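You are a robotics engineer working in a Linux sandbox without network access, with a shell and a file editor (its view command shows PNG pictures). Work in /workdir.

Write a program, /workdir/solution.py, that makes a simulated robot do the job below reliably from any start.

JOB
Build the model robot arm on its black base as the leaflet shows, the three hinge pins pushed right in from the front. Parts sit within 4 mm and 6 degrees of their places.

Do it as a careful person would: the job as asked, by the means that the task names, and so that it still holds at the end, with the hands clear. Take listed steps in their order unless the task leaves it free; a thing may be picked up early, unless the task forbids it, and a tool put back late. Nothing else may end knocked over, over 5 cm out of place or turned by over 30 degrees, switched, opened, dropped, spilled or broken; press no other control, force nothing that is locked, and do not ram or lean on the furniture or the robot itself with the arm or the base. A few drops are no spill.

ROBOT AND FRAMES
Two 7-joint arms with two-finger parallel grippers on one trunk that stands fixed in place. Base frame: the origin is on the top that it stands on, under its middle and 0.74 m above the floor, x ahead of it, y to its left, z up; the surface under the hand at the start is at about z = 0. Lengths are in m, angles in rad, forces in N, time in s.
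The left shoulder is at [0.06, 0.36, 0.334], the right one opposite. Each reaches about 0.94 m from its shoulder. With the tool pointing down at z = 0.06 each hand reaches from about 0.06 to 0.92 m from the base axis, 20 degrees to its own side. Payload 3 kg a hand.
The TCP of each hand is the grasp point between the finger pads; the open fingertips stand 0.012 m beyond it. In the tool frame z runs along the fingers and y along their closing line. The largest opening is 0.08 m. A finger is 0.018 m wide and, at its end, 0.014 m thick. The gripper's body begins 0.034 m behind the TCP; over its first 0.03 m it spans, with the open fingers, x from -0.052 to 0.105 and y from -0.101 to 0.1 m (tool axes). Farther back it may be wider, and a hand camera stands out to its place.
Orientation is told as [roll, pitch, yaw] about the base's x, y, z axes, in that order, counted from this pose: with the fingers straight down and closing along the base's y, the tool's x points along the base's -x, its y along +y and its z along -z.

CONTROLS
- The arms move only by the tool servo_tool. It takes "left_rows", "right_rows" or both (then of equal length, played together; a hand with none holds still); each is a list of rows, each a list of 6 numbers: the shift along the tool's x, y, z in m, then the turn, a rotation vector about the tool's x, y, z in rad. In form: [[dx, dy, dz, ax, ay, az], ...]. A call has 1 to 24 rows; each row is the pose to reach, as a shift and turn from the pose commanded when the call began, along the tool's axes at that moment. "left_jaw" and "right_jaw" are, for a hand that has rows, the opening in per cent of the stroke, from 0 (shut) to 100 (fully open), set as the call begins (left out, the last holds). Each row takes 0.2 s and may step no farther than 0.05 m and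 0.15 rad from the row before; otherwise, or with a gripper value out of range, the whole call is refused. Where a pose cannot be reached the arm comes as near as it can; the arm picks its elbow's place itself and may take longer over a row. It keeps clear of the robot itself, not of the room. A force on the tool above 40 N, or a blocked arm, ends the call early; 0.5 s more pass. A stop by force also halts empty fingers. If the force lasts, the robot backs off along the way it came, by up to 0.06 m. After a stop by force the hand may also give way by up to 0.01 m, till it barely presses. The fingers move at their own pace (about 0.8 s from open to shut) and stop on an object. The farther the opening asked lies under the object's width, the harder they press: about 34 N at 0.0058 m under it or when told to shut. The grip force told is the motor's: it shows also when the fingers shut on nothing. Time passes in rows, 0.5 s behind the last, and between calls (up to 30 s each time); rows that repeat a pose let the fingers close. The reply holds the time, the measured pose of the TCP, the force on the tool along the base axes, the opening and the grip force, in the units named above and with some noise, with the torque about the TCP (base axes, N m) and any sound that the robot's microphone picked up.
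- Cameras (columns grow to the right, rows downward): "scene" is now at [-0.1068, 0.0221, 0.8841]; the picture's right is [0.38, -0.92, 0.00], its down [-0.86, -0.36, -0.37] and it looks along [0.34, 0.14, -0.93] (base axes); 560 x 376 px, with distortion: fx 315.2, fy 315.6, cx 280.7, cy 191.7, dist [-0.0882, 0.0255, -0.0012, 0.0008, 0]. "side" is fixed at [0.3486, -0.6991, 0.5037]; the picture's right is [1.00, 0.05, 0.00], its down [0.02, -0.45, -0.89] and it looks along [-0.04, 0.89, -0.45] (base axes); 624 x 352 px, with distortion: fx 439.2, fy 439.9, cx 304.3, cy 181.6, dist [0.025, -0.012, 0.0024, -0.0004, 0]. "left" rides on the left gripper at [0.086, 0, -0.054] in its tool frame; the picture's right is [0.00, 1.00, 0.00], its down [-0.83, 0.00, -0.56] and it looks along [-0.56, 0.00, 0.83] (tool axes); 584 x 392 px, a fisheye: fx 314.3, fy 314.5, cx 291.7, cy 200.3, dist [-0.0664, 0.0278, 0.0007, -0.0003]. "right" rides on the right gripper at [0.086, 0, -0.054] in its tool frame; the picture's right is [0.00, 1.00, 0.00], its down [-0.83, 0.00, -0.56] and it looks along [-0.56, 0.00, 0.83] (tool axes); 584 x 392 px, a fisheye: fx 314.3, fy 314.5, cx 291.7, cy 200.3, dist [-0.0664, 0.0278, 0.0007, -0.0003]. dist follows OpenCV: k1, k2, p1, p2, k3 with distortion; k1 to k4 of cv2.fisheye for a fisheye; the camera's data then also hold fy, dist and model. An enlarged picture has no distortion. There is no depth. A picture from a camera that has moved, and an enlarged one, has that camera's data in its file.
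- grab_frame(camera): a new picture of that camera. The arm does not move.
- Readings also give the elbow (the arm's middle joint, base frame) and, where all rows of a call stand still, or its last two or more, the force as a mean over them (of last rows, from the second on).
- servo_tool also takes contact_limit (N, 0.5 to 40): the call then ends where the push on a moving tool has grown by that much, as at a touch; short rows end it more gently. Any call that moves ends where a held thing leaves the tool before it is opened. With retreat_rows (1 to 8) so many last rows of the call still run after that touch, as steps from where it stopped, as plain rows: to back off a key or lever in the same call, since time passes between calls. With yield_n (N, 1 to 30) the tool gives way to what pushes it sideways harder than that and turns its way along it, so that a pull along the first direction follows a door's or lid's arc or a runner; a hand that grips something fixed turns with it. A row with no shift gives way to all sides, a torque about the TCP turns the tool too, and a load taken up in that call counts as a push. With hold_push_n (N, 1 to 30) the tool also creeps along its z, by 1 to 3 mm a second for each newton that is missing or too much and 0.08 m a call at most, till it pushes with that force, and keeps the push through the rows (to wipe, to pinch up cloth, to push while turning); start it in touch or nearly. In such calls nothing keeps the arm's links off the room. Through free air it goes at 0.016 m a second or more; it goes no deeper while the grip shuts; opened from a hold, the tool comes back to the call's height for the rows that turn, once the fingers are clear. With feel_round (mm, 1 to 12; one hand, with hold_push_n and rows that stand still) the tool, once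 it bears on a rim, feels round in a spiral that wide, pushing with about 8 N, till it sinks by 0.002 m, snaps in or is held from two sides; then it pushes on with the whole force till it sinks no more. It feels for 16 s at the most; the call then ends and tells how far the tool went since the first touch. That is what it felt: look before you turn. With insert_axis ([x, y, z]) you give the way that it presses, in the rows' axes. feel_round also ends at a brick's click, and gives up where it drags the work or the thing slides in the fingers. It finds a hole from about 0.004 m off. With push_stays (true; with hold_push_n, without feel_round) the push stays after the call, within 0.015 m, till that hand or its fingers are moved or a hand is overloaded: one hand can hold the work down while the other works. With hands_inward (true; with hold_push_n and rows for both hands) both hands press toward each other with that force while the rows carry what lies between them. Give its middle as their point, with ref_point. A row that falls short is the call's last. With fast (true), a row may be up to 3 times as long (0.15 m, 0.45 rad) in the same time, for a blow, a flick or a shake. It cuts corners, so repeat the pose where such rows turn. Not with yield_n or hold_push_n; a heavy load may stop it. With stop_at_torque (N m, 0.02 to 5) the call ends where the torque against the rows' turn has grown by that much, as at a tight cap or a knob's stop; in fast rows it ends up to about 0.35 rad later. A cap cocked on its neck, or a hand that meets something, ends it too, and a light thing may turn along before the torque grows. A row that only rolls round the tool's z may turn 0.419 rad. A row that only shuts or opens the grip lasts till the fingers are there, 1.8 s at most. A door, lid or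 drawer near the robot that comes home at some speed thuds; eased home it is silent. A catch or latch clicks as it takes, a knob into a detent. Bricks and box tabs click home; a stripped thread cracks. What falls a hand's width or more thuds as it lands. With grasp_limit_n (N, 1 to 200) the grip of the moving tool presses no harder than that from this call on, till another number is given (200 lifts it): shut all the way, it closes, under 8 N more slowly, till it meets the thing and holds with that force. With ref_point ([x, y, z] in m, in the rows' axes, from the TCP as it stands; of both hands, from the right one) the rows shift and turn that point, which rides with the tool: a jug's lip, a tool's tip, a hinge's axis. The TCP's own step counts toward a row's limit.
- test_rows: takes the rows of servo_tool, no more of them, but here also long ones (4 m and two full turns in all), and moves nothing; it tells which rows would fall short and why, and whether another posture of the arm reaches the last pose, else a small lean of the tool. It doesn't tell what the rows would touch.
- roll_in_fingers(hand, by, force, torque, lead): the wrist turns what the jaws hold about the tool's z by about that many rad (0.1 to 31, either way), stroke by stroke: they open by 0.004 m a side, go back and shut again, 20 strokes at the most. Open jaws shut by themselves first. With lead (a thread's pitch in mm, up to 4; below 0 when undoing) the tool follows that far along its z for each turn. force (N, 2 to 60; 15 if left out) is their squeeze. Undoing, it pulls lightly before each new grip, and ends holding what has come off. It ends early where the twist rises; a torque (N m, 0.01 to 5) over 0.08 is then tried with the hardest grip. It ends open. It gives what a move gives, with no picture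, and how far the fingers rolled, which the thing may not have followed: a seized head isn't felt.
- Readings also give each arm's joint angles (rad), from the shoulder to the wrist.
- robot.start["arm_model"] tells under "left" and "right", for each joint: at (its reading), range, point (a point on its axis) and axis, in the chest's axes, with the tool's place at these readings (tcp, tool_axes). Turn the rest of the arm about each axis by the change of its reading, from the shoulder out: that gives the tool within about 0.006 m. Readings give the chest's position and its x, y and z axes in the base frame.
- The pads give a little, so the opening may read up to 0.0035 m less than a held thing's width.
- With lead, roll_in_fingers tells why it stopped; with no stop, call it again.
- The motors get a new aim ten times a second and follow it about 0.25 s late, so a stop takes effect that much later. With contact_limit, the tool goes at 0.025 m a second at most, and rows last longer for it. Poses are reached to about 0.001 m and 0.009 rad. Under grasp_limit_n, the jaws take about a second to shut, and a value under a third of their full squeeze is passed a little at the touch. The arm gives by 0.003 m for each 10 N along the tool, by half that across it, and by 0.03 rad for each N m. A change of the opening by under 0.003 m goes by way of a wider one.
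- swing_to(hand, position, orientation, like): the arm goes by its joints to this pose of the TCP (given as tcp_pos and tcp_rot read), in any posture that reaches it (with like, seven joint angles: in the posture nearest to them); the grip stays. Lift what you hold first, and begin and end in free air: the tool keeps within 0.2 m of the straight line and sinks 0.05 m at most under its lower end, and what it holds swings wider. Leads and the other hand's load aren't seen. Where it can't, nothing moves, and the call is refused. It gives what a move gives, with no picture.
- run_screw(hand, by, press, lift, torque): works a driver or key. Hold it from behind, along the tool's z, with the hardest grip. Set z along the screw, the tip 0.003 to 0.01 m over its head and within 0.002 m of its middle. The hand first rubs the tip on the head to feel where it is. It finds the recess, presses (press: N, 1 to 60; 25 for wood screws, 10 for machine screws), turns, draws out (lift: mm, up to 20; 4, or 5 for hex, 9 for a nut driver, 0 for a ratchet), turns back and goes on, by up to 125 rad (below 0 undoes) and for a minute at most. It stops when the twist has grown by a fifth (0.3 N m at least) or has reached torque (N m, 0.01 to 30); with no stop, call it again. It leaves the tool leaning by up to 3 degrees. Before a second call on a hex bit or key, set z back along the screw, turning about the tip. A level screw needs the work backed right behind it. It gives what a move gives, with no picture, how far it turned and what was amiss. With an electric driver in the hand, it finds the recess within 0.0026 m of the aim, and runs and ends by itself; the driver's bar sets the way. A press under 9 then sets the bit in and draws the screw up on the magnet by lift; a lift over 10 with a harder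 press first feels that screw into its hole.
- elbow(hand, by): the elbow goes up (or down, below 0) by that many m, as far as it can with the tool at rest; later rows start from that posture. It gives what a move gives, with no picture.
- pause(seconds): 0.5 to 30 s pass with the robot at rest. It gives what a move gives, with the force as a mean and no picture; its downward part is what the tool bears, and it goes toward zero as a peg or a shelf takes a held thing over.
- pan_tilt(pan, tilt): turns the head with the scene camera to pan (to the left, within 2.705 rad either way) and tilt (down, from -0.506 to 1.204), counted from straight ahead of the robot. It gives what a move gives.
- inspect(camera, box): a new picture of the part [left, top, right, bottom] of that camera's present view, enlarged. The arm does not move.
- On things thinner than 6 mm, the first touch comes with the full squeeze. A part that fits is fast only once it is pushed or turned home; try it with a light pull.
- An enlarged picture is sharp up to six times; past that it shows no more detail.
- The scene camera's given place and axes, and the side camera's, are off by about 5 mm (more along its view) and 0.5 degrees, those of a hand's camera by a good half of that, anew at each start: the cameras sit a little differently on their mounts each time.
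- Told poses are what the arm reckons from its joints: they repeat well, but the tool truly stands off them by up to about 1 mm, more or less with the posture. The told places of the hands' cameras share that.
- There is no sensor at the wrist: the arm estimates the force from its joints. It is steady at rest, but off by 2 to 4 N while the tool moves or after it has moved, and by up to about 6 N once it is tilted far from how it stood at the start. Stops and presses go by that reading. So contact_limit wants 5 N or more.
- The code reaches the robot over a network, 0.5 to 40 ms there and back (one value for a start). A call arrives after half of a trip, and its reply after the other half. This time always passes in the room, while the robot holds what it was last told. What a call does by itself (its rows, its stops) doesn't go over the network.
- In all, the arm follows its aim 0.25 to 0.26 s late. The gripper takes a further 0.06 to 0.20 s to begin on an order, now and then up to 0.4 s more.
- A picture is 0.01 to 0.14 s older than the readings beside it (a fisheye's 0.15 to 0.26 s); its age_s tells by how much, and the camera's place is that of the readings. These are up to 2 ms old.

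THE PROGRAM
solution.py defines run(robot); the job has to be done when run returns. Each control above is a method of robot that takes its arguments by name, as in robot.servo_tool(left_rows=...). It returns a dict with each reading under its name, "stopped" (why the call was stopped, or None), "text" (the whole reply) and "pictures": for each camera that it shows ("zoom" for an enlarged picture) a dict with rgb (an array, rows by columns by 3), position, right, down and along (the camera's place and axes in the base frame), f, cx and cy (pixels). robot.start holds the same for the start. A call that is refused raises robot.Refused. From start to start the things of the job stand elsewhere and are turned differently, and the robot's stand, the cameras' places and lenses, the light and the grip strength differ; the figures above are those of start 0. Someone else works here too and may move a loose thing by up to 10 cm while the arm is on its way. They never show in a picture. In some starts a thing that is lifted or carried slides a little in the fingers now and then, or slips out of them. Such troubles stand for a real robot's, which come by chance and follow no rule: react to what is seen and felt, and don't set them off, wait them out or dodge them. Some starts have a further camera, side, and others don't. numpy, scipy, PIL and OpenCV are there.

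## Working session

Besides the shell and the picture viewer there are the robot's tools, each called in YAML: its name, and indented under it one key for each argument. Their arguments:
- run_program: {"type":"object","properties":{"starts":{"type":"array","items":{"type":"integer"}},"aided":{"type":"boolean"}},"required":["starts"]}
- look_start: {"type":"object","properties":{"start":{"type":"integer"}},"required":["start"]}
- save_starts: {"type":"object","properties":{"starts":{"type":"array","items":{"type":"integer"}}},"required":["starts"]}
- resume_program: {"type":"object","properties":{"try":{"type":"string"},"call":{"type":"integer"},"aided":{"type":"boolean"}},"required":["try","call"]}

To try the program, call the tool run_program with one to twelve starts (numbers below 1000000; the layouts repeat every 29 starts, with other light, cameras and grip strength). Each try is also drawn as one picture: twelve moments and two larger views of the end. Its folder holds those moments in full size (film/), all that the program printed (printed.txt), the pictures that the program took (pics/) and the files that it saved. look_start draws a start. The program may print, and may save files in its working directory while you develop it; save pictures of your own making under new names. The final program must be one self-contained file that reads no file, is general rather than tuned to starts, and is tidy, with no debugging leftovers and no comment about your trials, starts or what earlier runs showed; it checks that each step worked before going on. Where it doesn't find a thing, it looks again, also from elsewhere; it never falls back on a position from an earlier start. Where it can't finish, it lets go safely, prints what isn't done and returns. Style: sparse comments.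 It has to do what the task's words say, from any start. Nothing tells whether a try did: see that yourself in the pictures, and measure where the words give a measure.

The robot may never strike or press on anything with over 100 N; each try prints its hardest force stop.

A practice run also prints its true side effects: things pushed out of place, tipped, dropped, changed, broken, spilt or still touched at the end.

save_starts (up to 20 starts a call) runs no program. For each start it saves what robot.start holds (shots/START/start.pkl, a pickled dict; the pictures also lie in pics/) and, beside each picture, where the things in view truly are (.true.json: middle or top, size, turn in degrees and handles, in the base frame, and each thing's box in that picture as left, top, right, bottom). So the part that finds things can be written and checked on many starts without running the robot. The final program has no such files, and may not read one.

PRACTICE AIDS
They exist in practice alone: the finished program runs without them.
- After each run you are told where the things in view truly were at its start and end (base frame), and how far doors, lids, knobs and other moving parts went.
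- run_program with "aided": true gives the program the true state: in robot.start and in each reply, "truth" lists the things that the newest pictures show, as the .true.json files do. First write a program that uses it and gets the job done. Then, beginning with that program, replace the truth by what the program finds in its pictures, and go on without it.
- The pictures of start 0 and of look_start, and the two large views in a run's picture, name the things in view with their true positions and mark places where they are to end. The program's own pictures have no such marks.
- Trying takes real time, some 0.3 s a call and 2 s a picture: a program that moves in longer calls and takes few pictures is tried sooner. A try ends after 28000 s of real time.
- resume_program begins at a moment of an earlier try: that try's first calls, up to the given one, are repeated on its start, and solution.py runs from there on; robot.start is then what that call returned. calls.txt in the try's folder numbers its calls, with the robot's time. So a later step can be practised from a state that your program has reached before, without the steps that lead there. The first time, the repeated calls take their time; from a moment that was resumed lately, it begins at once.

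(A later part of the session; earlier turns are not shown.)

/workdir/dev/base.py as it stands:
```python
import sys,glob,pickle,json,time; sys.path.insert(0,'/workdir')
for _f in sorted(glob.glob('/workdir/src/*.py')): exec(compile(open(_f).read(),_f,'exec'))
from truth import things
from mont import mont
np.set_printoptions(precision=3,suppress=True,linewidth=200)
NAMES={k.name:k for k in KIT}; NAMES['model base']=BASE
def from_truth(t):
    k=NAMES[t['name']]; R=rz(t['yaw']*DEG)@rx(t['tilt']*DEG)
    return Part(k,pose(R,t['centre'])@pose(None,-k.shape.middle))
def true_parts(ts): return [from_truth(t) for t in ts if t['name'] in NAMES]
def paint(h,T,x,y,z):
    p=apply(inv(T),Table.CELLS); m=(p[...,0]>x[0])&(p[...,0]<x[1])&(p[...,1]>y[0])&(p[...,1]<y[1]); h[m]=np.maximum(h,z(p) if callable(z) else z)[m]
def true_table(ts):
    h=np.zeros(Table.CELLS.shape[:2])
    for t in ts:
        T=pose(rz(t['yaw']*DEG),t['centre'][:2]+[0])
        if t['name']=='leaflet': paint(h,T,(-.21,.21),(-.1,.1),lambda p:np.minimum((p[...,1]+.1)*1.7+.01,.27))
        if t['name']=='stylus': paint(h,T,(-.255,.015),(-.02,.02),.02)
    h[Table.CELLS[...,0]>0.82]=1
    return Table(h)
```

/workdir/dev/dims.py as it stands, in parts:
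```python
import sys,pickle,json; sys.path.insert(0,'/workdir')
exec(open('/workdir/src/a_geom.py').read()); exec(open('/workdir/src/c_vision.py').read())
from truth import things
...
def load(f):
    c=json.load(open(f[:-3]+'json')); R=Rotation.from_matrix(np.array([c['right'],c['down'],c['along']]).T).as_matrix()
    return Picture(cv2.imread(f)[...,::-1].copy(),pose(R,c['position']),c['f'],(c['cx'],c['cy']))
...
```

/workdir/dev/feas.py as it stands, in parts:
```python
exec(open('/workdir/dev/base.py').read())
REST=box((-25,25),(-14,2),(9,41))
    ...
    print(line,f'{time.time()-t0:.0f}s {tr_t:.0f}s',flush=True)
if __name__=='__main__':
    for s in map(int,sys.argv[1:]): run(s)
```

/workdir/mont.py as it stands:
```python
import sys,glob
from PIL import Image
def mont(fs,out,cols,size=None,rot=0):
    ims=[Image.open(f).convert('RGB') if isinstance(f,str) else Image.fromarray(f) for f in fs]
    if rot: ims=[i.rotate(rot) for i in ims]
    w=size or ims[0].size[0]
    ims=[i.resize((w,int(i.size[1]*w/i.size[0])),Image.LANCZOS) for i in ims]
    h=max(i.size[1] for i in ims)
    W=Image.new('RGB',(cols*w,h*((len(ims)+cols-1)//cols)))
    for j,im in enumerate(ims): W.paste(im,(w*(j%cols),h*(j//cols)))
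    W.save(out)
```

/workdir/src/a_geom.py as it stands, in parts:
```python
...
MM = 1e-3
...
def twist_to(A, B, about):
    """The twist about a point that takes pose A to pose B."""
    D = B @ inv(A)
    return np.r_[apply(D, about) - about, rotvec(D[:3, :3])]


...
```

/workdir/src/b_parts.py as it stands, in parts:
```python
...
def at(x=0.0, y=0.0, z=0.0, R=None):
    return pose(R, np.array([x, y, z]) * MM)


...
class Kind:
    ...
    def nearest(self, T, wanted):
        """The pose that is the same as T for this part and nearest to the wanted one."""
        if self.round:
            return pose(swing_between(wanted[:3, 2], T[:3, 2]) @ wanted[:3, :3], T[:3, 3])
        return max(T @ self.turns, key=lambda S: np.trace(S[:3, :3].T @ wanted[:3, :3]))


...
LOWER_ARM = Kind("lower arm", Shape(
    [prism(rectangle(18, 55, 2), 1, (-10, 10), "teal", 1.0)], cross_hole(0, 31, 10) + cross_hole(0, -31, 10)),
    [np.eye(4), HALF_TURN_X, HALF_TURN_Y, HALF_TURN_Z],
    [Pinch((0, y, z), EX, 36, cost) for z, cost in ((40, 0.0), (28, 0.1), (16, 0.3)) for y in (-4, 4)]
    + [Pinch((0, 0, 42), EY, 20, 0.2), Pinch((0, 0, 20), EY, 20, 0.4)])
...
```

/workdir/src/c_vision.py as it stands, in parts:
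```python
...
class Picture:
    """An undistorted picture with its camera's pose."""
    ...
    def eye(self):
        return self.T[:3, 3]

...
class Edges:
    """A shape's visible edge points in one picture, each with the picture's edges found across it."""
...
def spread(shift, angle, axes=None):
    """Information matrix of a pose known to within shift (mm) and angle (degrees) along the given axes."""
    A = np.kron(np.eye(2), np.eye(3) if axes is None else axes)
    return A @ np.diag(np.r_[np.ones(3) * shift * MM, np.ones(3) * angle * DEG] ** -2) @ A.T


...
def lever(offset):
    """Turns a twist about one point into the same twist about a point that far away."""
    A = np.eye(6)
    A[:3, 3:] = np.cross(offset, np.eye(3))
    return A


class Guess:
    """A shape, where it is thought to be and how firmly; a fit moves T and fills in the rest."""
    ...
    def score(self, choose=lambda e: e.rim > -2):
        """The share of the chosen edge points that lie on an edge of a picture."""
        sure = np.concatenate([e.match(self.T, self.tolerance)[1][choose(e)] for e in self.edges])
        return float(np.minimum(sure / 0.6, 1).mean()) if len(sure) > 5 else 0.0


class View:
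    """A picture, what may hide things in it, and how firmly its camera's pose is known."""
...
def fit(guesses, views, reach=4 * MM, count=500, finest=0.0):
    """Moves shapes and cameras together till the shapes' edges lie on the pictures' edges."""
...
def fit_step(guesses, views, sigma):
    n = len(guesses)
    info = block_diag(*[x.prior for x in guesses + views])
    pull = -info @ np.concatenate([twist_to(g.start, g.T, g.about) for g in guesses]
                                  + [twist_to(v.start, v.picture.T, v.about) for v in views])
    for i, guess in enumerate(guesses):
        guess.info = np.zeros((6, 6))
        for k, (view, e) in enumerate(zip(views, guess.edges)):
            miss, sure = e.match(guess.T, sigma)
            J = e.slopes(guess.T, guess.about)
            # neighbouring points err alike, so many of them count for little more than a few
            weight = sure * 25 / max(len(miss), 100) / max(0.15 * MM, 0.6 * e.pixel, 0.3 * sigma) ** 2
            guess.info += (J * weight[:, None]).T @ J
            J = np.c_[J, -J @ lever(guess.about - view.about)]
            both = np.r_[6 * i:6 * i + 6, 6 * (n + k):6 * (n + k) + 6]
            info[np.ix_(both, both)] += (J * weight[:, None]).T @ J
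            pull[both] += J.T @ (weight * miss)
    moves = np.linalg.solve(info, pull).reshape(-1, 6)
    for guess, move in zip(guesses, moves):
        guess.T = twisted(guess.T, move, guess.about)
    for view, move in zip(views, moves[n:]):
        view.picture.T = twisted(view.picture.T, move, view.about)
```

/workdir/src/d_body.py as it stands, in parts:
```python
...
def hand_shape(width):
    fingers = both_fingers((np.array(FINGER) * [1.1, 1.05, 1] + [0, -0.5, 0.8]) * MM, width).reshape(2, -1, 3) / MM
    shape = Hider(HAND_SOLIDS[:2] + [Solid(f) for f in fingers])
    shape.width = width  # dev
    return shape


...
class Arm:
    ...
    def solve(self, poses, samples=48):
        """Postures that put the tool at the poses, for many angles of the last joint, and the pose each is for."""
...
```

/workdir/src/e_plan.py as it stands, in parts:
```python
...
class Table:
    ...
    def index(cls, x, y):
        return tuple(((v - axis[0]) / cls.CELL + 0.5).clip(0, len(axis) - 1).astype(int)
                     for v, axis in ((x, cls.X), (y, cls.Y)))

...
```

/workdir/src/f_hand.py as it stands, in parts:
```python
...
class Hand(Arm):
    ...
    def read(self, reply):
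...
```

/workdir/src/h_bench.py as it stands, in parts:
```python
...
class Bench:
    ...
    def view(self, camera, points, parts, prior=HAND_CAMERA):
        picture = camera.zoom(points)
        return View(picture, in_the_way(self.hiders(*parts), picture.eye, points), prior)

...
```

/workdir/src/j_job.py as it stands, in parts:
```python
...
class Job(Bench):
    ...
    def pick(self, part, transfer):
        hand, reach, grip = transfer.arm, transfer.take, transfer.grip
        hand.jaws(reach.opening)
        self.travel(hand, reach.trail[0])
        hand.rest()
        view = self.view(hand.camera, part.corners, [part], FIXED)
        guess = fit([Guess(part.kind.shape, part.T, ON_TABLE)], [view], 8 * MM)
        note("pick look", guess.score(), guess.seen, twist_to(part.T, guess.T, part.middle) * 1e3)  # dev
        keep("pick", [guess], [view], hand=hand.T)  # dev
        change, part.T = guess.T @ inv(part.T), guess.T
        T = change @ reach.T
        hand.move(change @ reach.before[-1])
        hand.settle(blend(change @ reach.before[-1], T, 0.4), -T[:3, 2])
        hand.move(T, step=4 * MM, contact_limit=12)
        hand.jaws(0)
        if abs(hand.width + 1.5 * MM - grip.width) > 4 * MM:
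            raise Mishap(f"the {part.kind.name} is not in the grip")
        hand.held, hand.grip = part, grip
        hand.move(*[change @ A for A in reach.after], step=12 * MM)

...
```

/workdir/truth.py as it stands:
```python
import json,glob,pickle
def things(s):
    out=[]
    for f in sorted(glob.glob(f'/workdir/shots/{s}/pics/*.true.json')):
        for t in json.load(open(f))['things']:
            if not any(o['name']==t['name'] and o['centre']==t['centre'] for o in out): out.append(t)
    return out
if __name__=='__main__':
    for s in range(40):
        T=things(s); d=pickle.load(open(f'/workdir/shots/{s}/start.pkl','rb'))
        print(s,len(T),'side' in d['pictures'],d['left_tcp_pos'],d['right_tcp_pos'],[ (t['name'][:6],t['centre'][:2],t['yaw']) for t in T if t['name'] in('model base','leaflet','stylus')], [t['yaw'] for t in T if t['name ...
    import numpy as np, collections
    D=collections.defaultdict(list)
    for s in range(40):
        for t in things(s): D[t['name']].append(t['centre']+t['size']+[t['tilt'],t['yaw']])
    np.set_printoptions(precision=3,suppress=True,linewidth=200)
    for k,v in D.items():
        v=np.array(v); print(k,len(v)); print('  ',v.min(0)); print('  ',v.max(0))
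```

View /workdir/runs/014_start11/film.png

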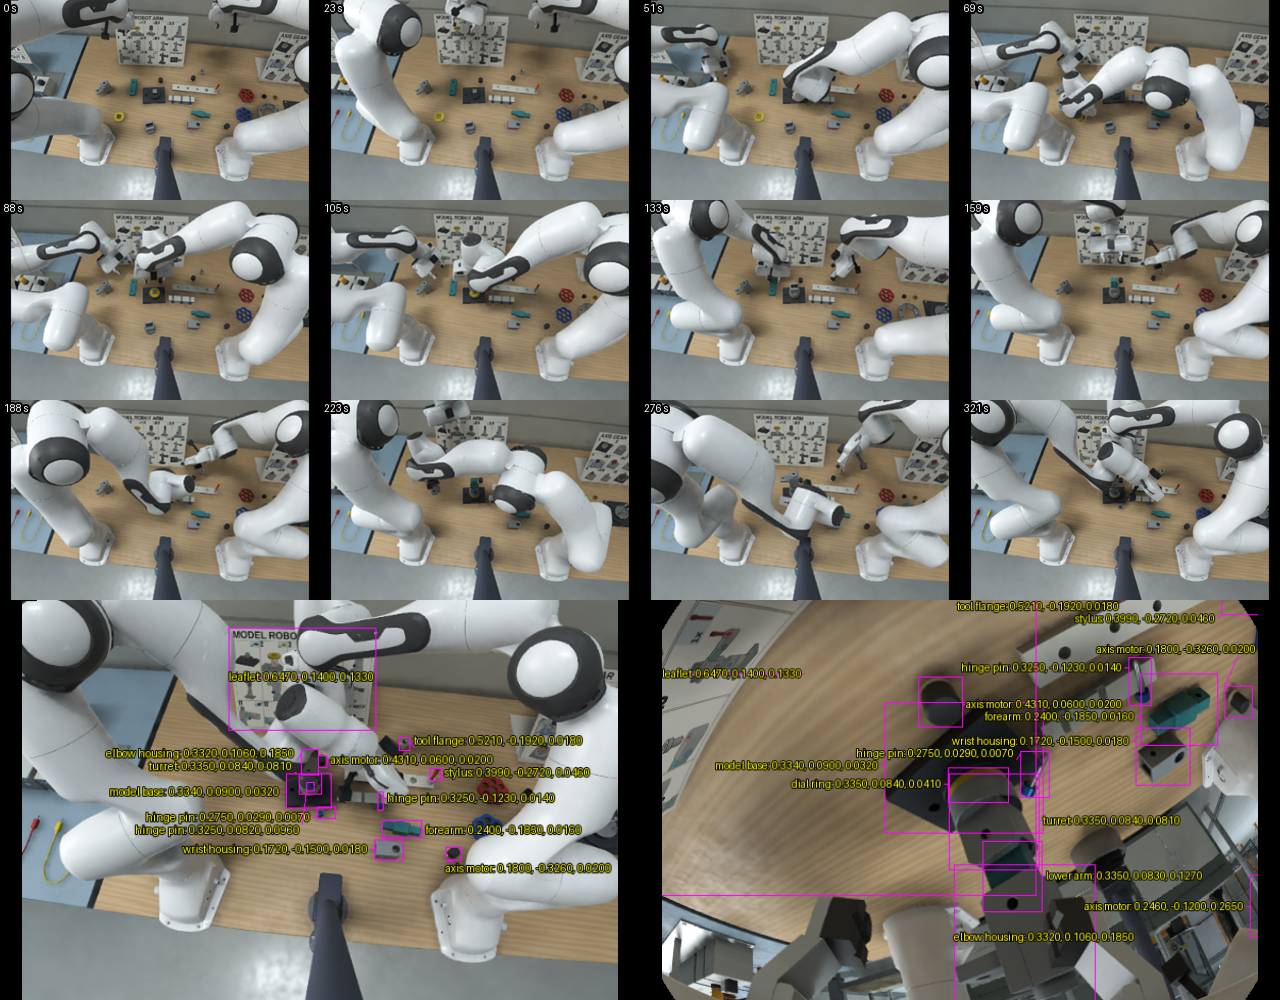

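```bash
cd /workdir; export OMP_NUM_THREADS=1 OPENBLAS_NUM_THREADS=1; head -c 700 shots/11/pics/000_scene.true.json; echo; grep -v "kept\|swing\|calib " runs/014_start11/log.txt | sed 's/  */ /g; s/contact_limit/cl/' | tail -n +151 | grep -v "play.*{} err" | cut -c1-130; cat > dev/look.py <<'E'
"""python dev/look.py RUN i j k ... -> /tmp/look.png with overlays"""
exec(open('/workdir/dev/base.py').read())
def looks(run):
    out=[]
    with open(glob.glob(f'/workdir/runs/{int(run):03d}_*')[0]+'/looks.pkl' if str(run).isdigit() else f'/workdir/runs/{run}/looks.pkl','rb') as f:
        while True:
            try: out.append(pickle.load(f))
            except EOFError: return out
def views_of(rec,fitted=True):
    vs=[]
    for v in rec['views']:
        hs=[(NAMES[n].shape if isinstance(n,str) else hand_shape(n),T) for n,T in v['hiders'] if n is not None]
        w=View(Picture(cv2.imdecode(v['rgb'],1),v['start'],v['f'],v['centre']),hs,v['prior'])
        if fitted: w.picture.T=v['T']
        vs.append(w)
    return vs
def draw(view,gs,scale=1):
    im=np.clip((view.picture.rgb/255.)**0.7*255,0,255).astype(np.uint8)
    im=cv2.resize(im,None,fx=scale,fy=scale,interpolation=cv2.INTER_CUBIC)
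    for k,(s,T) in enumerate(gs):
        e=Edges(view.picture,s,T,MM,view.hiders+[g for j,g in enumerate(gs) if j!=k],700)
        for u in e.uv: 
            x,y=((u+.5)*scale-.5).round().astype(int); im[y:y+1+(scale>1),x:x+1+(scale>1)]=[(255,0,0),(0,255,0),(255,0,255),(0,255,255)][k%4]
    return im
if __name__=='__main__' and len(sys.argv)>2 and 'look.py' in sys.argv[0]:
    L=looks(sys.argv[1]); ims=[]
    for i in map(int,sys.argv[2:]):
        for v in views_of(L[i]):
            im=draw(v,[(NAMES[g[0]].shape,g[2]) for g in L[i]['guesses'] if g[0]]); cv2.putText(im,f"{i} {L[i]['tag']}",(5,15),0,.5,(255,255,0)); ims.append(im)
    H=max(i.shape[0] for i in ims);W=max(i.shape[1] for i in ims); n=3 if len(ims)!=4 else 2
    ims=[np.pad(i,((0,H-i.shape[0]),(0,W-i.shape[1]),(0,0))) for i in ims]; ims+=[ims[0]*0]*(-len(ims)%n)
    cv2.imwrite('/tmp/look.png',np.vstack([np.hstack(ims[k:k+n]) for k in range(0,len(ims),n)])[...,::-1])
E
grep kept runs/014_start11/log.txt | cut -c13- | tr '\n' ';'; python dev/look.py 14 21 23 24
```

```text
{"time_s": 0.0, "things": [{"name": "model base", "centre": [0.334, 0.09, 0.032], "size": [0.132, 0.1, 0.064], "yaw": -81.0, "tilt": 0, "foot_top_z": [0.0, 0.064], "box": [248, 163, 290, 195]}, {"name": "dial ring", "centre": [0.181, 0.269, 0.005], "size": [0.059, 0.059, 0.01], "yaw": 176.0, "tilt": 0, "foot_top_z": [0.0, 0.01], "box": [193, 210, 213, 230]}, {"name": "turret", "centre": [0.132, 0.086, 0.035], "size": [0.062, 0.062, 0.07], "yaw": -70.0, "tilt": 0, "foot_top_z": [0.0, 0.07], "box": [250, 227, 272, 253]}, {"name": "lower arm", "centre": [0.375, 0.222, 0.01], "size": [0.036, 0.02, 0.11], "yaw": -87.0, "tilt": 90, "foot_top_z": [0.0, 0.02], "box": [222, 147, 237, 180]}, {"name": 
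 8 play left 2 {'cl': 7} err [-1.97 -0.53 -0.15 -0.34 4.13 -3.16] F [-4.9 -2.2 1.6] w 0.017 
 8 left 0.020 push -5.154
 8 single 0.821 18 0.940 225 rel [ -0.92 0.3 -1.56 35.65 -0. -29.9 ]
 8 single 0.768 19 0.909 282 rel [ 0.89 0.54 0.85 -8.75 0. 4.75]
 8 both 0.851 36 0.921 510 rel [ -0.79 0.17 -1.33 18.19 -0. -17.99]
 8 held moved [ 0.04 0.4 -0.29 2.41 -14.62 -7.28] host moved [-0.08 -0.17 0.04 -7.12 6.63 7.53]
 8 play left 1 {'left_jaw': 45.00000000000001} err [-2.07 -0.63 -0.16 -2.25 2.09 -3.6 ] F [ 0.69 -0.83 0.06] w 0.036 
 8 after 0.877 69 0.956 552 rel [ -0.28 -0.44 -0.53 71.7 -0. -24.03]
 8 STEP elbow housing right 0.720 [ 0. -0. -1.] [ 0.01 -0.07 -1. ]
 9 vantage 1.978
 9 play right 1 {'right_jaw': 72.50000000000001} err [ 0.06 0.35 -0.02 -1.17 -2.15 -2.78] F [-0.8 0.98 0.43] w 0.058 
 9 pick look 0.986 286 [ 0.88 0.92 0.7 -0.29 -4.04 -1.65]
 9 play right 12 {'cl': 12} err [-0.04 -0.25 -0.07 1.6 2.53 1.87] F [-0.4 1.9 0.9] w 0.058 
 9 play right 1 {'right_jaw': 0.0} err [ 0.06 -0.25 0.03 2.26 1.78 1.87] F [0.07 1.65 0.89] w 0.040 
 10 single 0.923 209 0.000 0 rel [-0.08 0.56 88.69 0.14 -0.39 -3.99]
 10 single 0.897 260 0.525 265 rel [-15.17 -3.42 84.76 9.37 -70.74 23.3 ]
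 10 both 0.905 463 0.527 267 rel [-15.95 -1.33 84.83 6.48 -72.24 23.71]
 10 held moved [ 0.06 0.27 0.73 1.8 3.34 -5.24] host moved [ -0.28 -3.05 0.95 67.32 18.39 -30.28]
 10 single 0.925 212 0.000 0 rel [ 0.21 -0.13 46.83 -2.81 2.79 3.54]
 10 single 0.941 245 0.596 220 rel [ -3.2 6.03 44.31 -47.99 -20.84 10.45]
 10 both 0.932 457 0.596 221 rel [ -3.48 6.55 44.31 -51.23 -22.31 10.35]
 10 held moved [-0.04 0.06 -0.38 0. 0.88 2.41] host moved [ 0.07 0.04 1.3 32.05 -44.3 -6.87]
 10 single 0.891 211 0.000 0 rel [ 0.19 -0.47 47.6 0.25 2.16 -0.36]
 10 single 0.914 289 0.565 249 rel [ -0.97 3.06 44.43 -14.97 -5.54 -13.31]
 10 both 0.915 490 0.571 251 rel [ -1.33 4.21 44.55 -23.07 -7.57 -2.83]
 10 held moved [-0.12 -0.16 0.37 0.18 2.41 -3.69] host moved [ -1.55 -0.87 2.48 8.55 -20.6 0.12]
 10 play right 4 {'cl': 7} err [-0.13 -0.31 -0.13 -0.73 3.12 -3.06] F [-0.9 -0.6 0.7] w 0.040 
 10 left 37.888 push -0.771
 10 play right 5 {'cl': 7} err [-0.3 0.54 -0.45 -0.73 3.12 -3.06] F [ 0.6 0.1 -1. ] w 0.040 
 10 left 27.546 push 1.036
 10 play right 5 {'cl': 7} err [-0.28 -0.31 -0.07 -0.73 3.12 -3.06] F [-1.2 0.7 1.1] w 0.040 
 10 left 17.951 push -1.142
 10 play right 5 {'cl': 7} err [ 0.05 0.04 0.2 -0.73 3.12 -3.06] F [ 0.1 1.3 -0.9] w 0.040 
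 10 left 8.197 push 0.949
 10 play right 4 {'cl': 7} err [-0.32 -0.08 0.19 -0.44 1.14 -3.1 ] F [ 0.1 -1.4 -0.1] w 0.040 
 10 left 1.708 push 0.057
 10 play right 2 {'cl': 7} err [-0.32 -0.1 3.28 -0.44 1.14 -3.1 ] F [ 0.7 0.4 -0.4] w 0.040 stopped in row 2 (right hand): the for
 10 left 1.294 push 0.453
 10 single 0.913 210 0.000 0 rel [0.28 0.06 1.33 0.7 3.33 0.16]
 10 single 0.905 258 0.802 131 rel [ 1.19 -0.74 2.03 12.18 7.78 -6.58]
 10 both 0.903 498 0.803 131 rel [ 1.32 -0.84 1.98 7.57 6.76 -1.57]
 10 held moved [ 0.17 -0.28 -0.15 -0.99 -0.44 1.2 ] host moved [ 0.05 0.38 -0.47 -9.24 7.22 -0.55]
 10 play right 1 {'right_jaw': 72.50000000000001} err [0. 0.1 0.2 0. 0. 0. ] F [-0.18 0.08 0.03] w 0.058 
 10 after 0.314 571 0.509 131 rel [ 0.7 3.73 3.74 24.71 25.63 -124.49]
 10 STEP elbow pin left 2.018 [ 0.42 0.01 -0.91] [ 0.43 0.57 -0.7 ]
 11 vantage 2.192
 11 play left 1 {'left_jaw': 45.00000000000001} err [-0.04 0.26 -0.47 0.1 2.66 -1.45] F [ 1.54 -2.8 1.41] w 0.036 
 11 pick look 0.977 163 [ 1.06 0.63 0.2 0.01 -0.87 -11.35]
 11 play left 12 {'cl': 12} err [-0.09 -0.11 0.15 -4.58 2.08 3.93] F [ 0.8 -1.3 -0.4] w 0.036 
 11 play left 1 {'left_jaw': 0.0} err [-0.09 -0.31 0.15 3.56 3.28 2.73] F [ 0.52 -1.52 -0.81] w 0.017 
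 12 single 0.844 152 0.507 139 rel [ -1.85 -92.28 -3.82 26.71 -0. -24.66]
 12 single 0.929 153 0.235 194 rel [-11.86 -87.54 -0.21 -38.47 -0. -80.55]
 12 both 0.907 295 0.277 332 rel [ 1.26 -91.12 -2.07 -19.29 0. 20.38]
 12 held moved [-0.82 0.7 -1.06 1.32 3.13 5.28] host moved [ 0.92 -0.52 3.49 -11.76 -19.05 -20.25]
 12 single 0.768 86 0.366 282 rel [ 2.21 -47.56 -0.09 -8.48 0. 15.82]
 12 single 0.913 152 0.217 195 rel [-10.47 -44.55 0.35 -16.09 -0. -87.52]
 12 both 0.871 231 0.320 470 rel [ 2.78 -48.23 -0.66 -8.6 0. 28.04]
 12 held moved [-0.4 0.36 -0.71 -1.77 4.73 10.63] host moved [ 0.2 0.58 1.1 28.95 3.71 -11.61]
 12 single 0.783 84 0.412 297 rel [ 0.9 -47.19 1.09 -9.12 0. 0.1 ]
 12 single 0.934 147 0.292 204 rel [ 9.77 -47.94 2.32 -14.53 0. 51.09]
 12 both 0.878 225 0.346 492 rel [ 1.98 -48.55 0.01 -6.15 0. 17.12]
 12 held moved [-0.24 0.41 -0.52 -0.14 -0.67 -0.77] host moved [ -0.11 0.26 0.02 5.54 -4.03 -18.62]
 12 play left 4 {'cl': 7} err [-0.2 -0.32 -0.45 -2.14 3.25 -0.1 ] F [ 1.2 -0.6 0.4] w 0.017 
 12 left 39.284 push 1.189
 12 play left 5 {'cl': 7} err [-1.56 -0.26 0.15 -2.13 3.25 -2.1 ] F [-4.3 -1.9 -1.6] w 0.017 
 12 left 30.543 push -4.625
 12 play left 5 {'cl': 7} err [-2.43 -0.59 0.86 -2.33 2.27 -2.1 ] F [-7. -3. -0.1] w 0.017 
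 12 left 21.328 push -7.172
 12 play left 6 {'cl': 7} err [-1.39 -0.54 0.46 -2.34 2.27 -0.1 ] F [-7.8 -1.2 1.3] w 0.017 
 12 left 10.359 push -7.615
 12 play left 4 {'cl': 7} err [-2.19 -0.56 0.82 -4.92 2.8 -1.54] F [-5.1 -2. 0.2] w 0.017 
 12 left 3.601 push -5.172
 12 play left 2 {'cl': 7} err [-1.15 -0.96 0.43 -3.2 2.45 -0.58] F [-6.1 -1.7 -0.3] w 0.017 
 12 left -0.845 push -6.203
 12 single 0.927 13 0.251 255 rel [2.35 2.64 1.83 0.83 0. 1.83]
 12 single 0.565 23 0.287 201 rel [ 5.85 1.83 3.23 -22.41 0. 78.28]
 12 both 0.728 35 0.235 462 rel [ 3.59 1.43 3.18 -35.76 0. 42.12]
 12 held moved [ 0.82 0.13 0.79 -5.35 28.02 22.98] host moved [ 0.86 0.73 0.29 11.77 -1.42 -20.89]
 12 play left 1 {'left_jaw': 45.00000000000001} err [-0.95 -0.76 0.93 -3.66 4.58 -1.05] F [-1.52 -0.85 0.01] w 0.036 ['heard: thud
 12 after 0.325 110 0.330 517 rel [ 1.01 0.02 1.75 -84.13 0. 87.4 ]
 13 STEP base motor left 1.220 [ 0.54 0.2 -0.82] [ 0.09 -0.57 -0.82]
 13 vantage 1.722
 13 play left 1 {'left_jaw': 57.49999999999999} err [-0.05 0.17 -0.07 -3.66 4.58 -1.05] F [ 0.47 -1.98 -0.2 ] w 0.046 
 13 pick look 0.956 249 [ -0.46 -0.33 0.45 0.98 0.37 -30.78]
 13 play left 12 {'cl': 12} err [ 0.06 -0.22 -0.22 1.7 -0.67 2.44] F [ 0.1 -1.8 -1.2] w 0.046 
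 13 play left 1 {'left_jaw': 0.0} err [ 0.06 -0.12 -0.22 1.7 -0.67 2.44] F [ 0.3 -1.59 -0.82] w 0.027 
 14 refused it found no way there; nothing moved
 14 refused it found no way there; nothing moved
 15 refused it found no way there; nothing moved
 0 calib; 1 calib; 2 calib; 3 calib; 4 calib; 5 calib; 6 calib; 7 calib; 8 pick; 9 align dial ring; 10 align dial ring; 11 align dial ring; 12 align dial ring; 13 after dial ring; 14 pick; 15 align turret; 16 align turret; 17 align turret; 18 align turret; 19 after turret; 20 pick; 21 align lower arm; 22 align lower arm; 23 align lower arm; 24 align lower arm; 25 after lower arm; 26 pick; 27 align shoulder pin; 28 align shoulder pin; 29 align shoulder pin; 30 align shoulder pin; 31 after shoulder pin; 32 pick; 33 align elbow housing; 34 align elbow housing; 35 align elbow housing; 36 align elbow housing; 37 after elbow housing; 38 pick; 39 align elbow pin; 40 align elbow pin; 41 align elbow pin; 42 align elbow pin; 43 after elbow pin; 44 pick;
```

View /tmp/look.png

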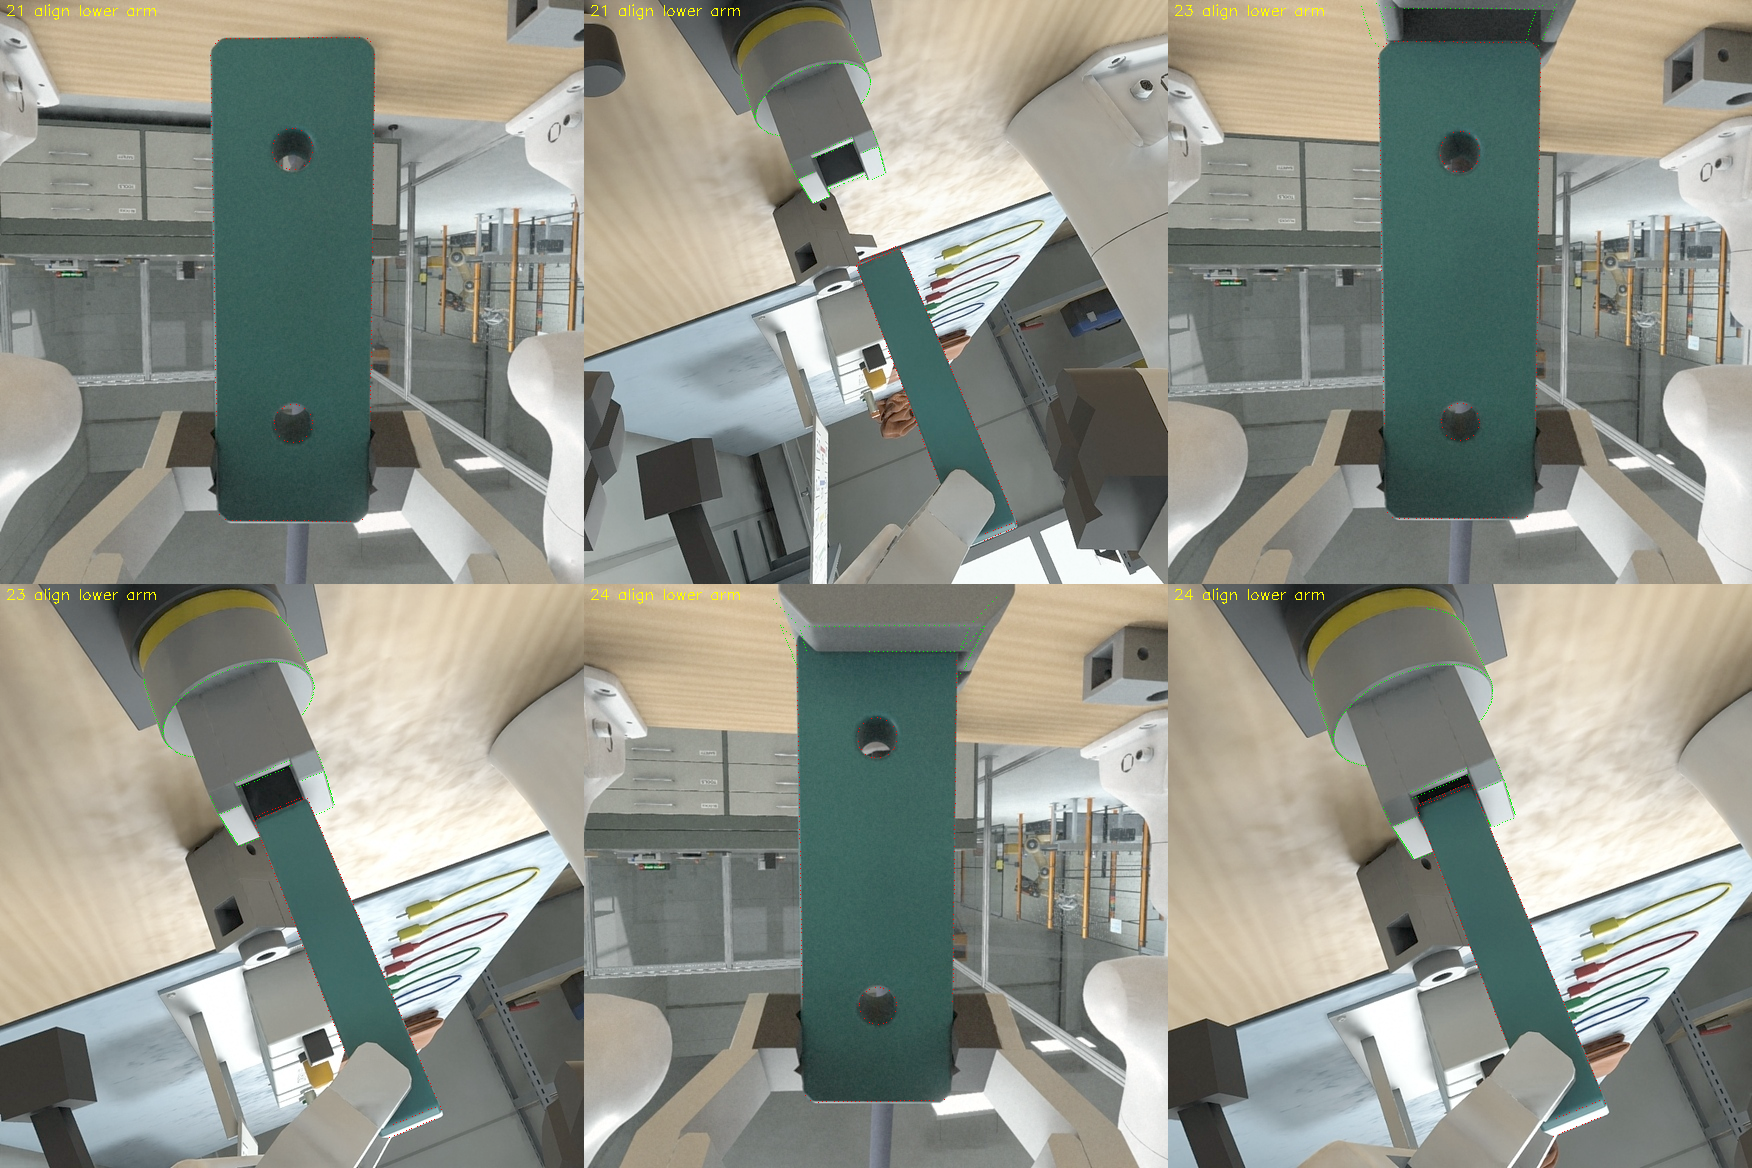

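```bash
cd /workdir; export OMP_NUM_THREADS=1 OPENBLAS_NUM_THREADS=1; python -c "
from truth import things
for t in things(11): print(t['name'],t['size'],t['tilt'],t['centre'])"; python dev/look.py 14 30 31 43
```

```text
model base [0.132, 0.1, 0.064] 0 [0.334, 0.09, 0.032]
dial ring [0.059, 0.059, 0.01] 0 [0.181, 0.269, 0.005]
turret [0.062, 0.062, 0.07] 0 [0.132, 0.086, 0.035]
lower arm [0.036, 0.02, 0.11] 90 [0.375, 0.222, 0.01]
elbow housing [0.094, 0.04, 0.09] 0 [0.325, 0.386, 0.045]
forearm [0.106, 0.032, 0.032] 0 [0.24, -0.185, 0.016]
wrist housing [0.072, 0.04, 0.036] 0 [0.172, -0.15, 0.018]
hinge pin [0.018, 0.018, 0.056] 90 [0.322, -0.024, 0.014]
hinge pin [0.018, 0.018, 0.056] 90 [0.323, -0.074, 0.014]
hinge pin [0.018, 0.018, 0.056] 90 [0.325, -0.123, 0.014]
axis motor [0.028, 0.028, 0.04] 0 [0.18, -0.326, 0.02]
axis motor [0.028, 0.028, 0.04] 0 [0.467, -0.137, 0.02]
axis motor [0.028, 0.028, 0.04] 0 [0.431, 0.06, 0.02]
tool flange [0.03, 0.03, 0.036] 0 [0.521, -0.192, 0.018]
stylus [0.014, 0.014, 0.084] 0 [0.399, -0.272, 0.046]
leaflet [0.42, 0.193, 0.265] 0 [0.647, 0.14, 0.133]
```

View /tmp/look.png

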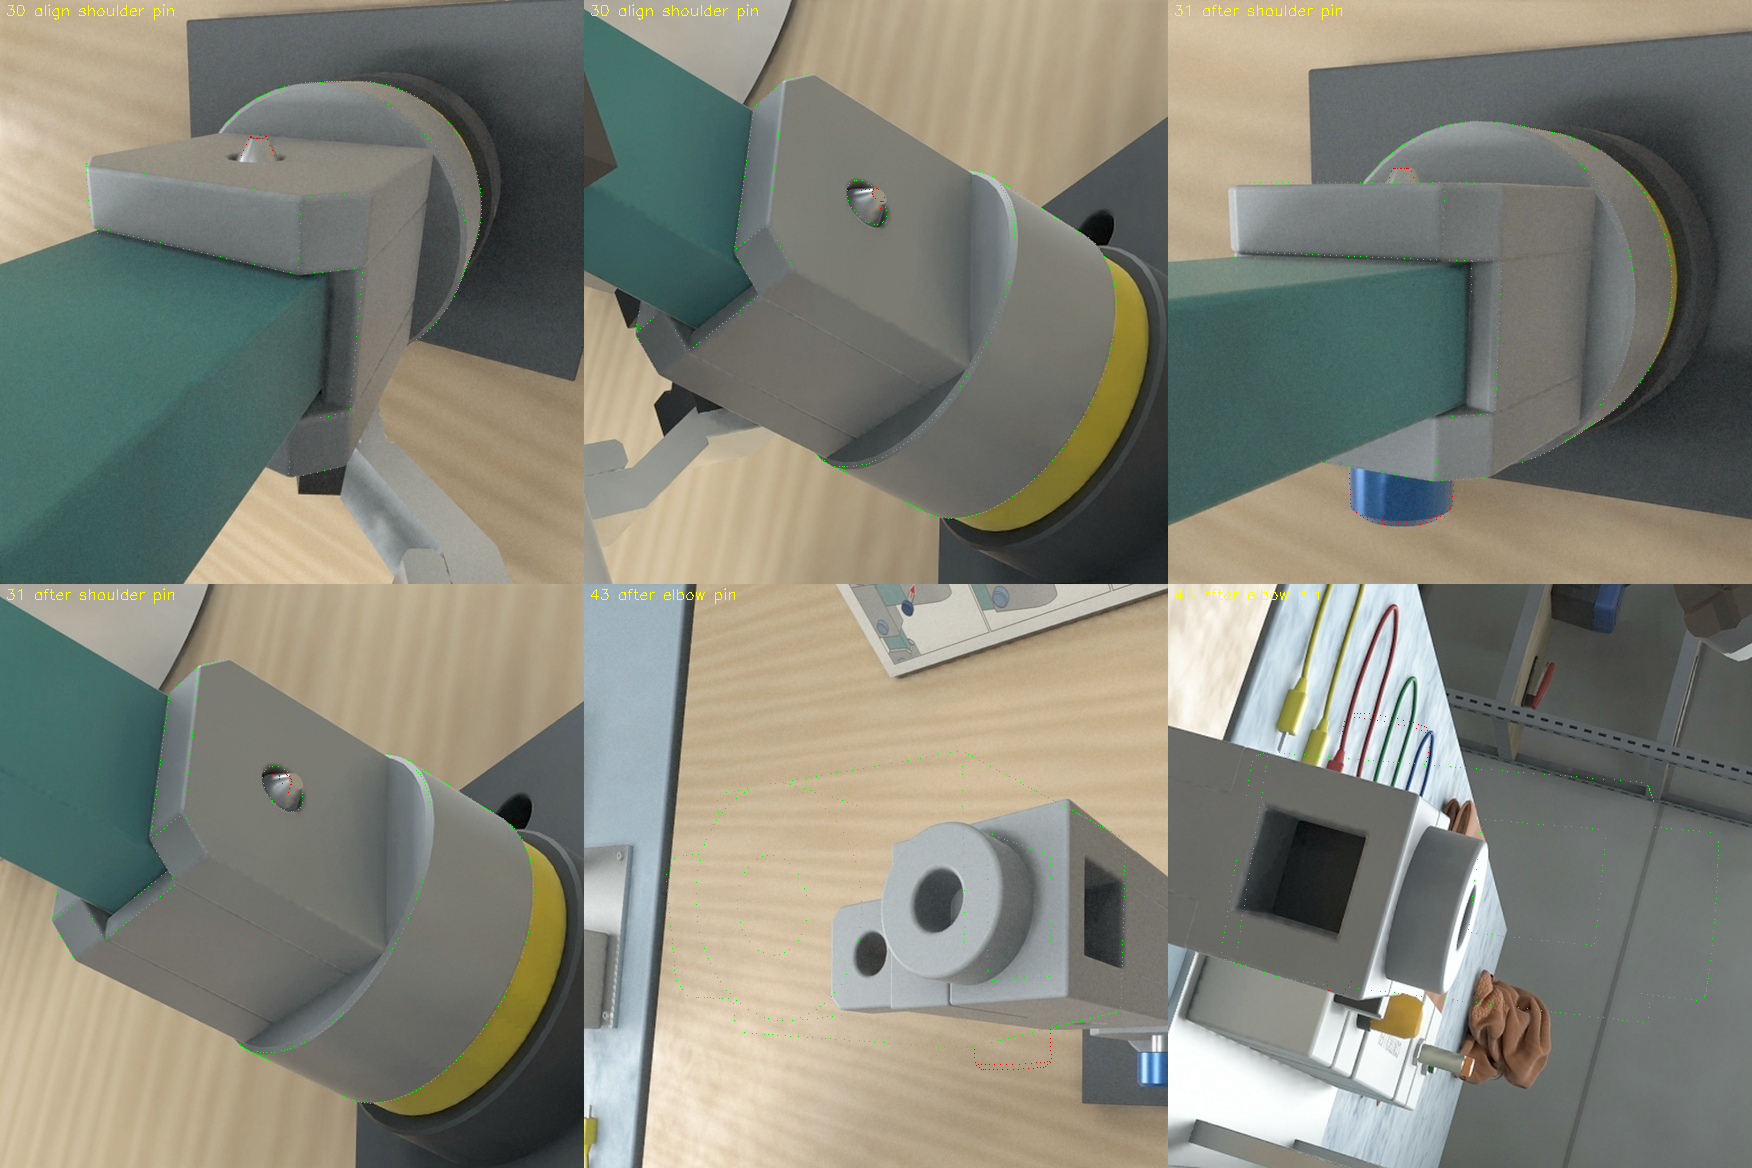

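```bash
cd /workdir; export OMP_NUM_THREADS=1 OPENBLAS_NUM_THREADS=1
python - <<'E'
t=open('src/c_vision.py').read()
a=t.index('            guess.info += (J * weight'); b=t.index('    moves = np.linalg.solve(info')
t=t[:a]+'''            # one picture tells little of how far away a shape is, as its size and its edges are not known exactly
            sight = guess.about - view.about
            slack = np.c_[J[:, :3] @ sight * 0.015, e.side * max(0.1 * MM, 0.3 * e.pixel)]
            J = np.c_[J, -J @ lever(sight), miss, slack]
            H = (J * weight[:, None]).T @ J
            H = H[:13, :13] - H[:13, 13:] @ np.linalg.solve(H[13:, 13:] + np.eye(2), H[13:, :13])
            both = np.r_[6 * i:6 * i + 6, 6 * (n + k):6 * (n + k) + 6]
            guess.info += H[:6, :6]
            info[np.ix_(both, both)] += H[:12, :12]
            pull[both] += H[:12, 12]
'''+t[b:]
open('src/c_vision.py','w').write(t)
E
cat > /tmp/t4.py <<'E'
import sys; sys.argv=['x']
exec(open('/workdir/dev/look.py').read())
L=looks(14)
base=L[13]['guesses'][1][2]
for i,place in ((21,at(z=46)),(22,at(z=46)),(23,at(z=46)),(24,at(z=46)),(27,at(z=46)),(28,at(z=46)),(29,at(z=46)),(33,at(z=127.3)),(34,at(z=127.3)),(35,at(z=127.3))):
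    r=L[i]; (n1,s1,_,p1,_),(n2,s2,T2,_,_)=r['guesses']
    k2=NAMES[n2]; T=k2.nearest(base@place,T2)
    for sh,an in ((1,.7),(3,1.5)):
        vs=views_of(r,False)
        for v in vs: v.hiders=[h for h in v.hiders if h[0] is not LOWER_ARM.shape]
        a,b=Guess(NAMES[n1].shape,s1,p1),Guess(k2.shape,T,spread(sh,an))
        t=time.time(); fit([a,b],vs,4*MM)
        print(i,n1,'%.2f %d %.2f %d'%(a.score(),a.seen,b.score(),b.seen),(twist_to(s1,a.T,a.about)*1e3).round(1),(twist_to(T,b.T,b.about)*1e3).round(1),(twist_to(vs[1].start,vs[1].picture.T,b.about)*1e3).round(1)[:3],round(time.time()-t,2))
E
python /tmp/t4.py
```

```text
21 lower arm 0.95 303 0.93 337 [-0.4 -0.3 -0.6  0.4 -2.   5.3] [ 0.3  0.2  0.3 -3.7  0.1  1.6] [-0.   0.   0.6] 0.07
21 lower arm 0.95 303 0.94 337 [-0.1 -0.2 -0.6 -0.8 -2.7  4.1] [ 0.5  0.5  0.5 -4.  -0.8  4.7] [0.2 0.3 0.8] 0.06
22 lower arm 0.96 306 0.93 378 [ 0.5  0.3 -0.3  0.2  2.  -2.8] [ 0.1 -0.1 -0.4  2.7 -1.6  2.4] [-0.3  0.3 -0.4] 0.06
22 lower arm 0.96 306 0.93 378 [ 0.4  0.2 -0.3  0.3  2.  -1.5] [ 0.  -0.1 -0.6  2.5 -1.8  3.1] [-0.4  0.1 -0.5] 0.06
23 lower arm 0.96 306 0.93 364 [ 0.   0.1  0.2 -3.1  0.5 -0.2] [ 0.4 -0.1 -0.5 -0.7 -1.   1.5] [ 0.1  0.1 -0.2] 0.06
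23 lower arm 0.96 307 0.93 364 [ 0.   0.1  0.1 -3.   0.3  0.1] [ 0.4 -0.1 -0.6 -1.1 -1.4  2.1] [ 0.2 -0.  -0.3] 0.06
24 lower arm 0.97 283 0.92 405 [ 0.6  0.1 -0.  -0.4  5.2 11.4] [ 0.3  0.2 -0.2  3.9  1.4  2.1] [0.3 0.2 0.1] 0.07
24 lower arm 0.97 283 0.93 405 [ 0.6  0.2 -0.  -0.4  4.8 11.1] [ 0.3  0.2 -0.1  4.8  0.6  2.9] [0.3 0.3 0.1] 0.07
27 hinge pin 0.93 315 0.83 451 [ -0.1  -0.1   0.1  -1.   13.1 -12.1] [ 0.5  0.1  0.1 11.6  6.9 -8. ] [-0.4 -0.1 -0.2] 0.07
27 hinge pin 0.93 315 0.83 451 [ -0.   -0.1   0.   -1.   13.1 -12.2] [  0.6   0.1   0.2  13.1   8.  -10.8] [-0.3 -0.1 -0.2] 0.06
28 hinge pin 0.93 255 0.77 588 [ 0.2 -0.1  0.2  1.8 -5.8 -3. ] [  0.4   0.5   0.1   5.7   2.6 -14.2] [-0.2  0.1  0.1] 0.07
28 hinge pin 0.93 256 0.77 588 [ 0.2 -0.   0.1  1.7 -5.2 -2.8] [  0.5   0.6   0.1   5.8   3.4 -16.8] [-0.1  0.1  0.1] 0.07
29 hinge pin 0.93 255 0.79 572 [-0.1 -0.4  0.6  0.6 -0.4 -2.8] [  1.    0.5   0.7   4.3   4.2 -11.6] [0.4 0.1 0.6] 0.07
29 hinge pin 0.92 255 0.79 568 [ 0.2 -0.4  0.9  0.5 -1.3 -3.3] [  1.2   0.5   1.    5.2   4.5 -12.6] [0.3 0.2 0.8] 0.06
33 elbow housing 0.91 468 0.92 192 [ 0.   0.2  0.2 -0.9  1.3 -4.6] [ 0.2 -0.4 -0.2  1.7  0.7 -1.4] [-0.  -0.3  1.1] 0.06
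33 elbow housing 0.91 468 0.92 188 [ 0.1  0.  -0.1 -0.7  3.  -5.3] [ 0.  -0.8 -0.8  0.9  0.7 -1.7] [ 0.3 -0.4  0.8] 0.05
34 elbow housing 0.93 459 0.92 192 [-0.1  0.  -0.4  1.1  0.7  2.7] [ 0.  -0.2 -0.   7.5 -2.7 -2.3] [-0.1 -0.1  1.2] 0.05
34 elbow housing 0.93 458 0.93 188 [-0.  -0.  -0.6  2.2 -1.4  3.3] [-0.3 -0.5 -0.6  9.6 -5.  -3.1] [-0.  -0.1  0.9] 0.05
35 elbow housing 0.92 493 0.93 192 [-0.1 -0.1 -0.1 -3.7 -0.6 -2.4] [ 0.2 -0.3 -0.2  5.5 -2.7 -3.5] [-0.1 -0.3  1.1] 0.06
35 elbow housing 0.94 490 0.94 188 [-0.1 -0.3 -0.4 -2.4 -0.9 -2.6] [ 0.  -0.6 -0.8  7.4 -5.  -4.9] [ 0.1 -0.3  0.8] 0.06
```

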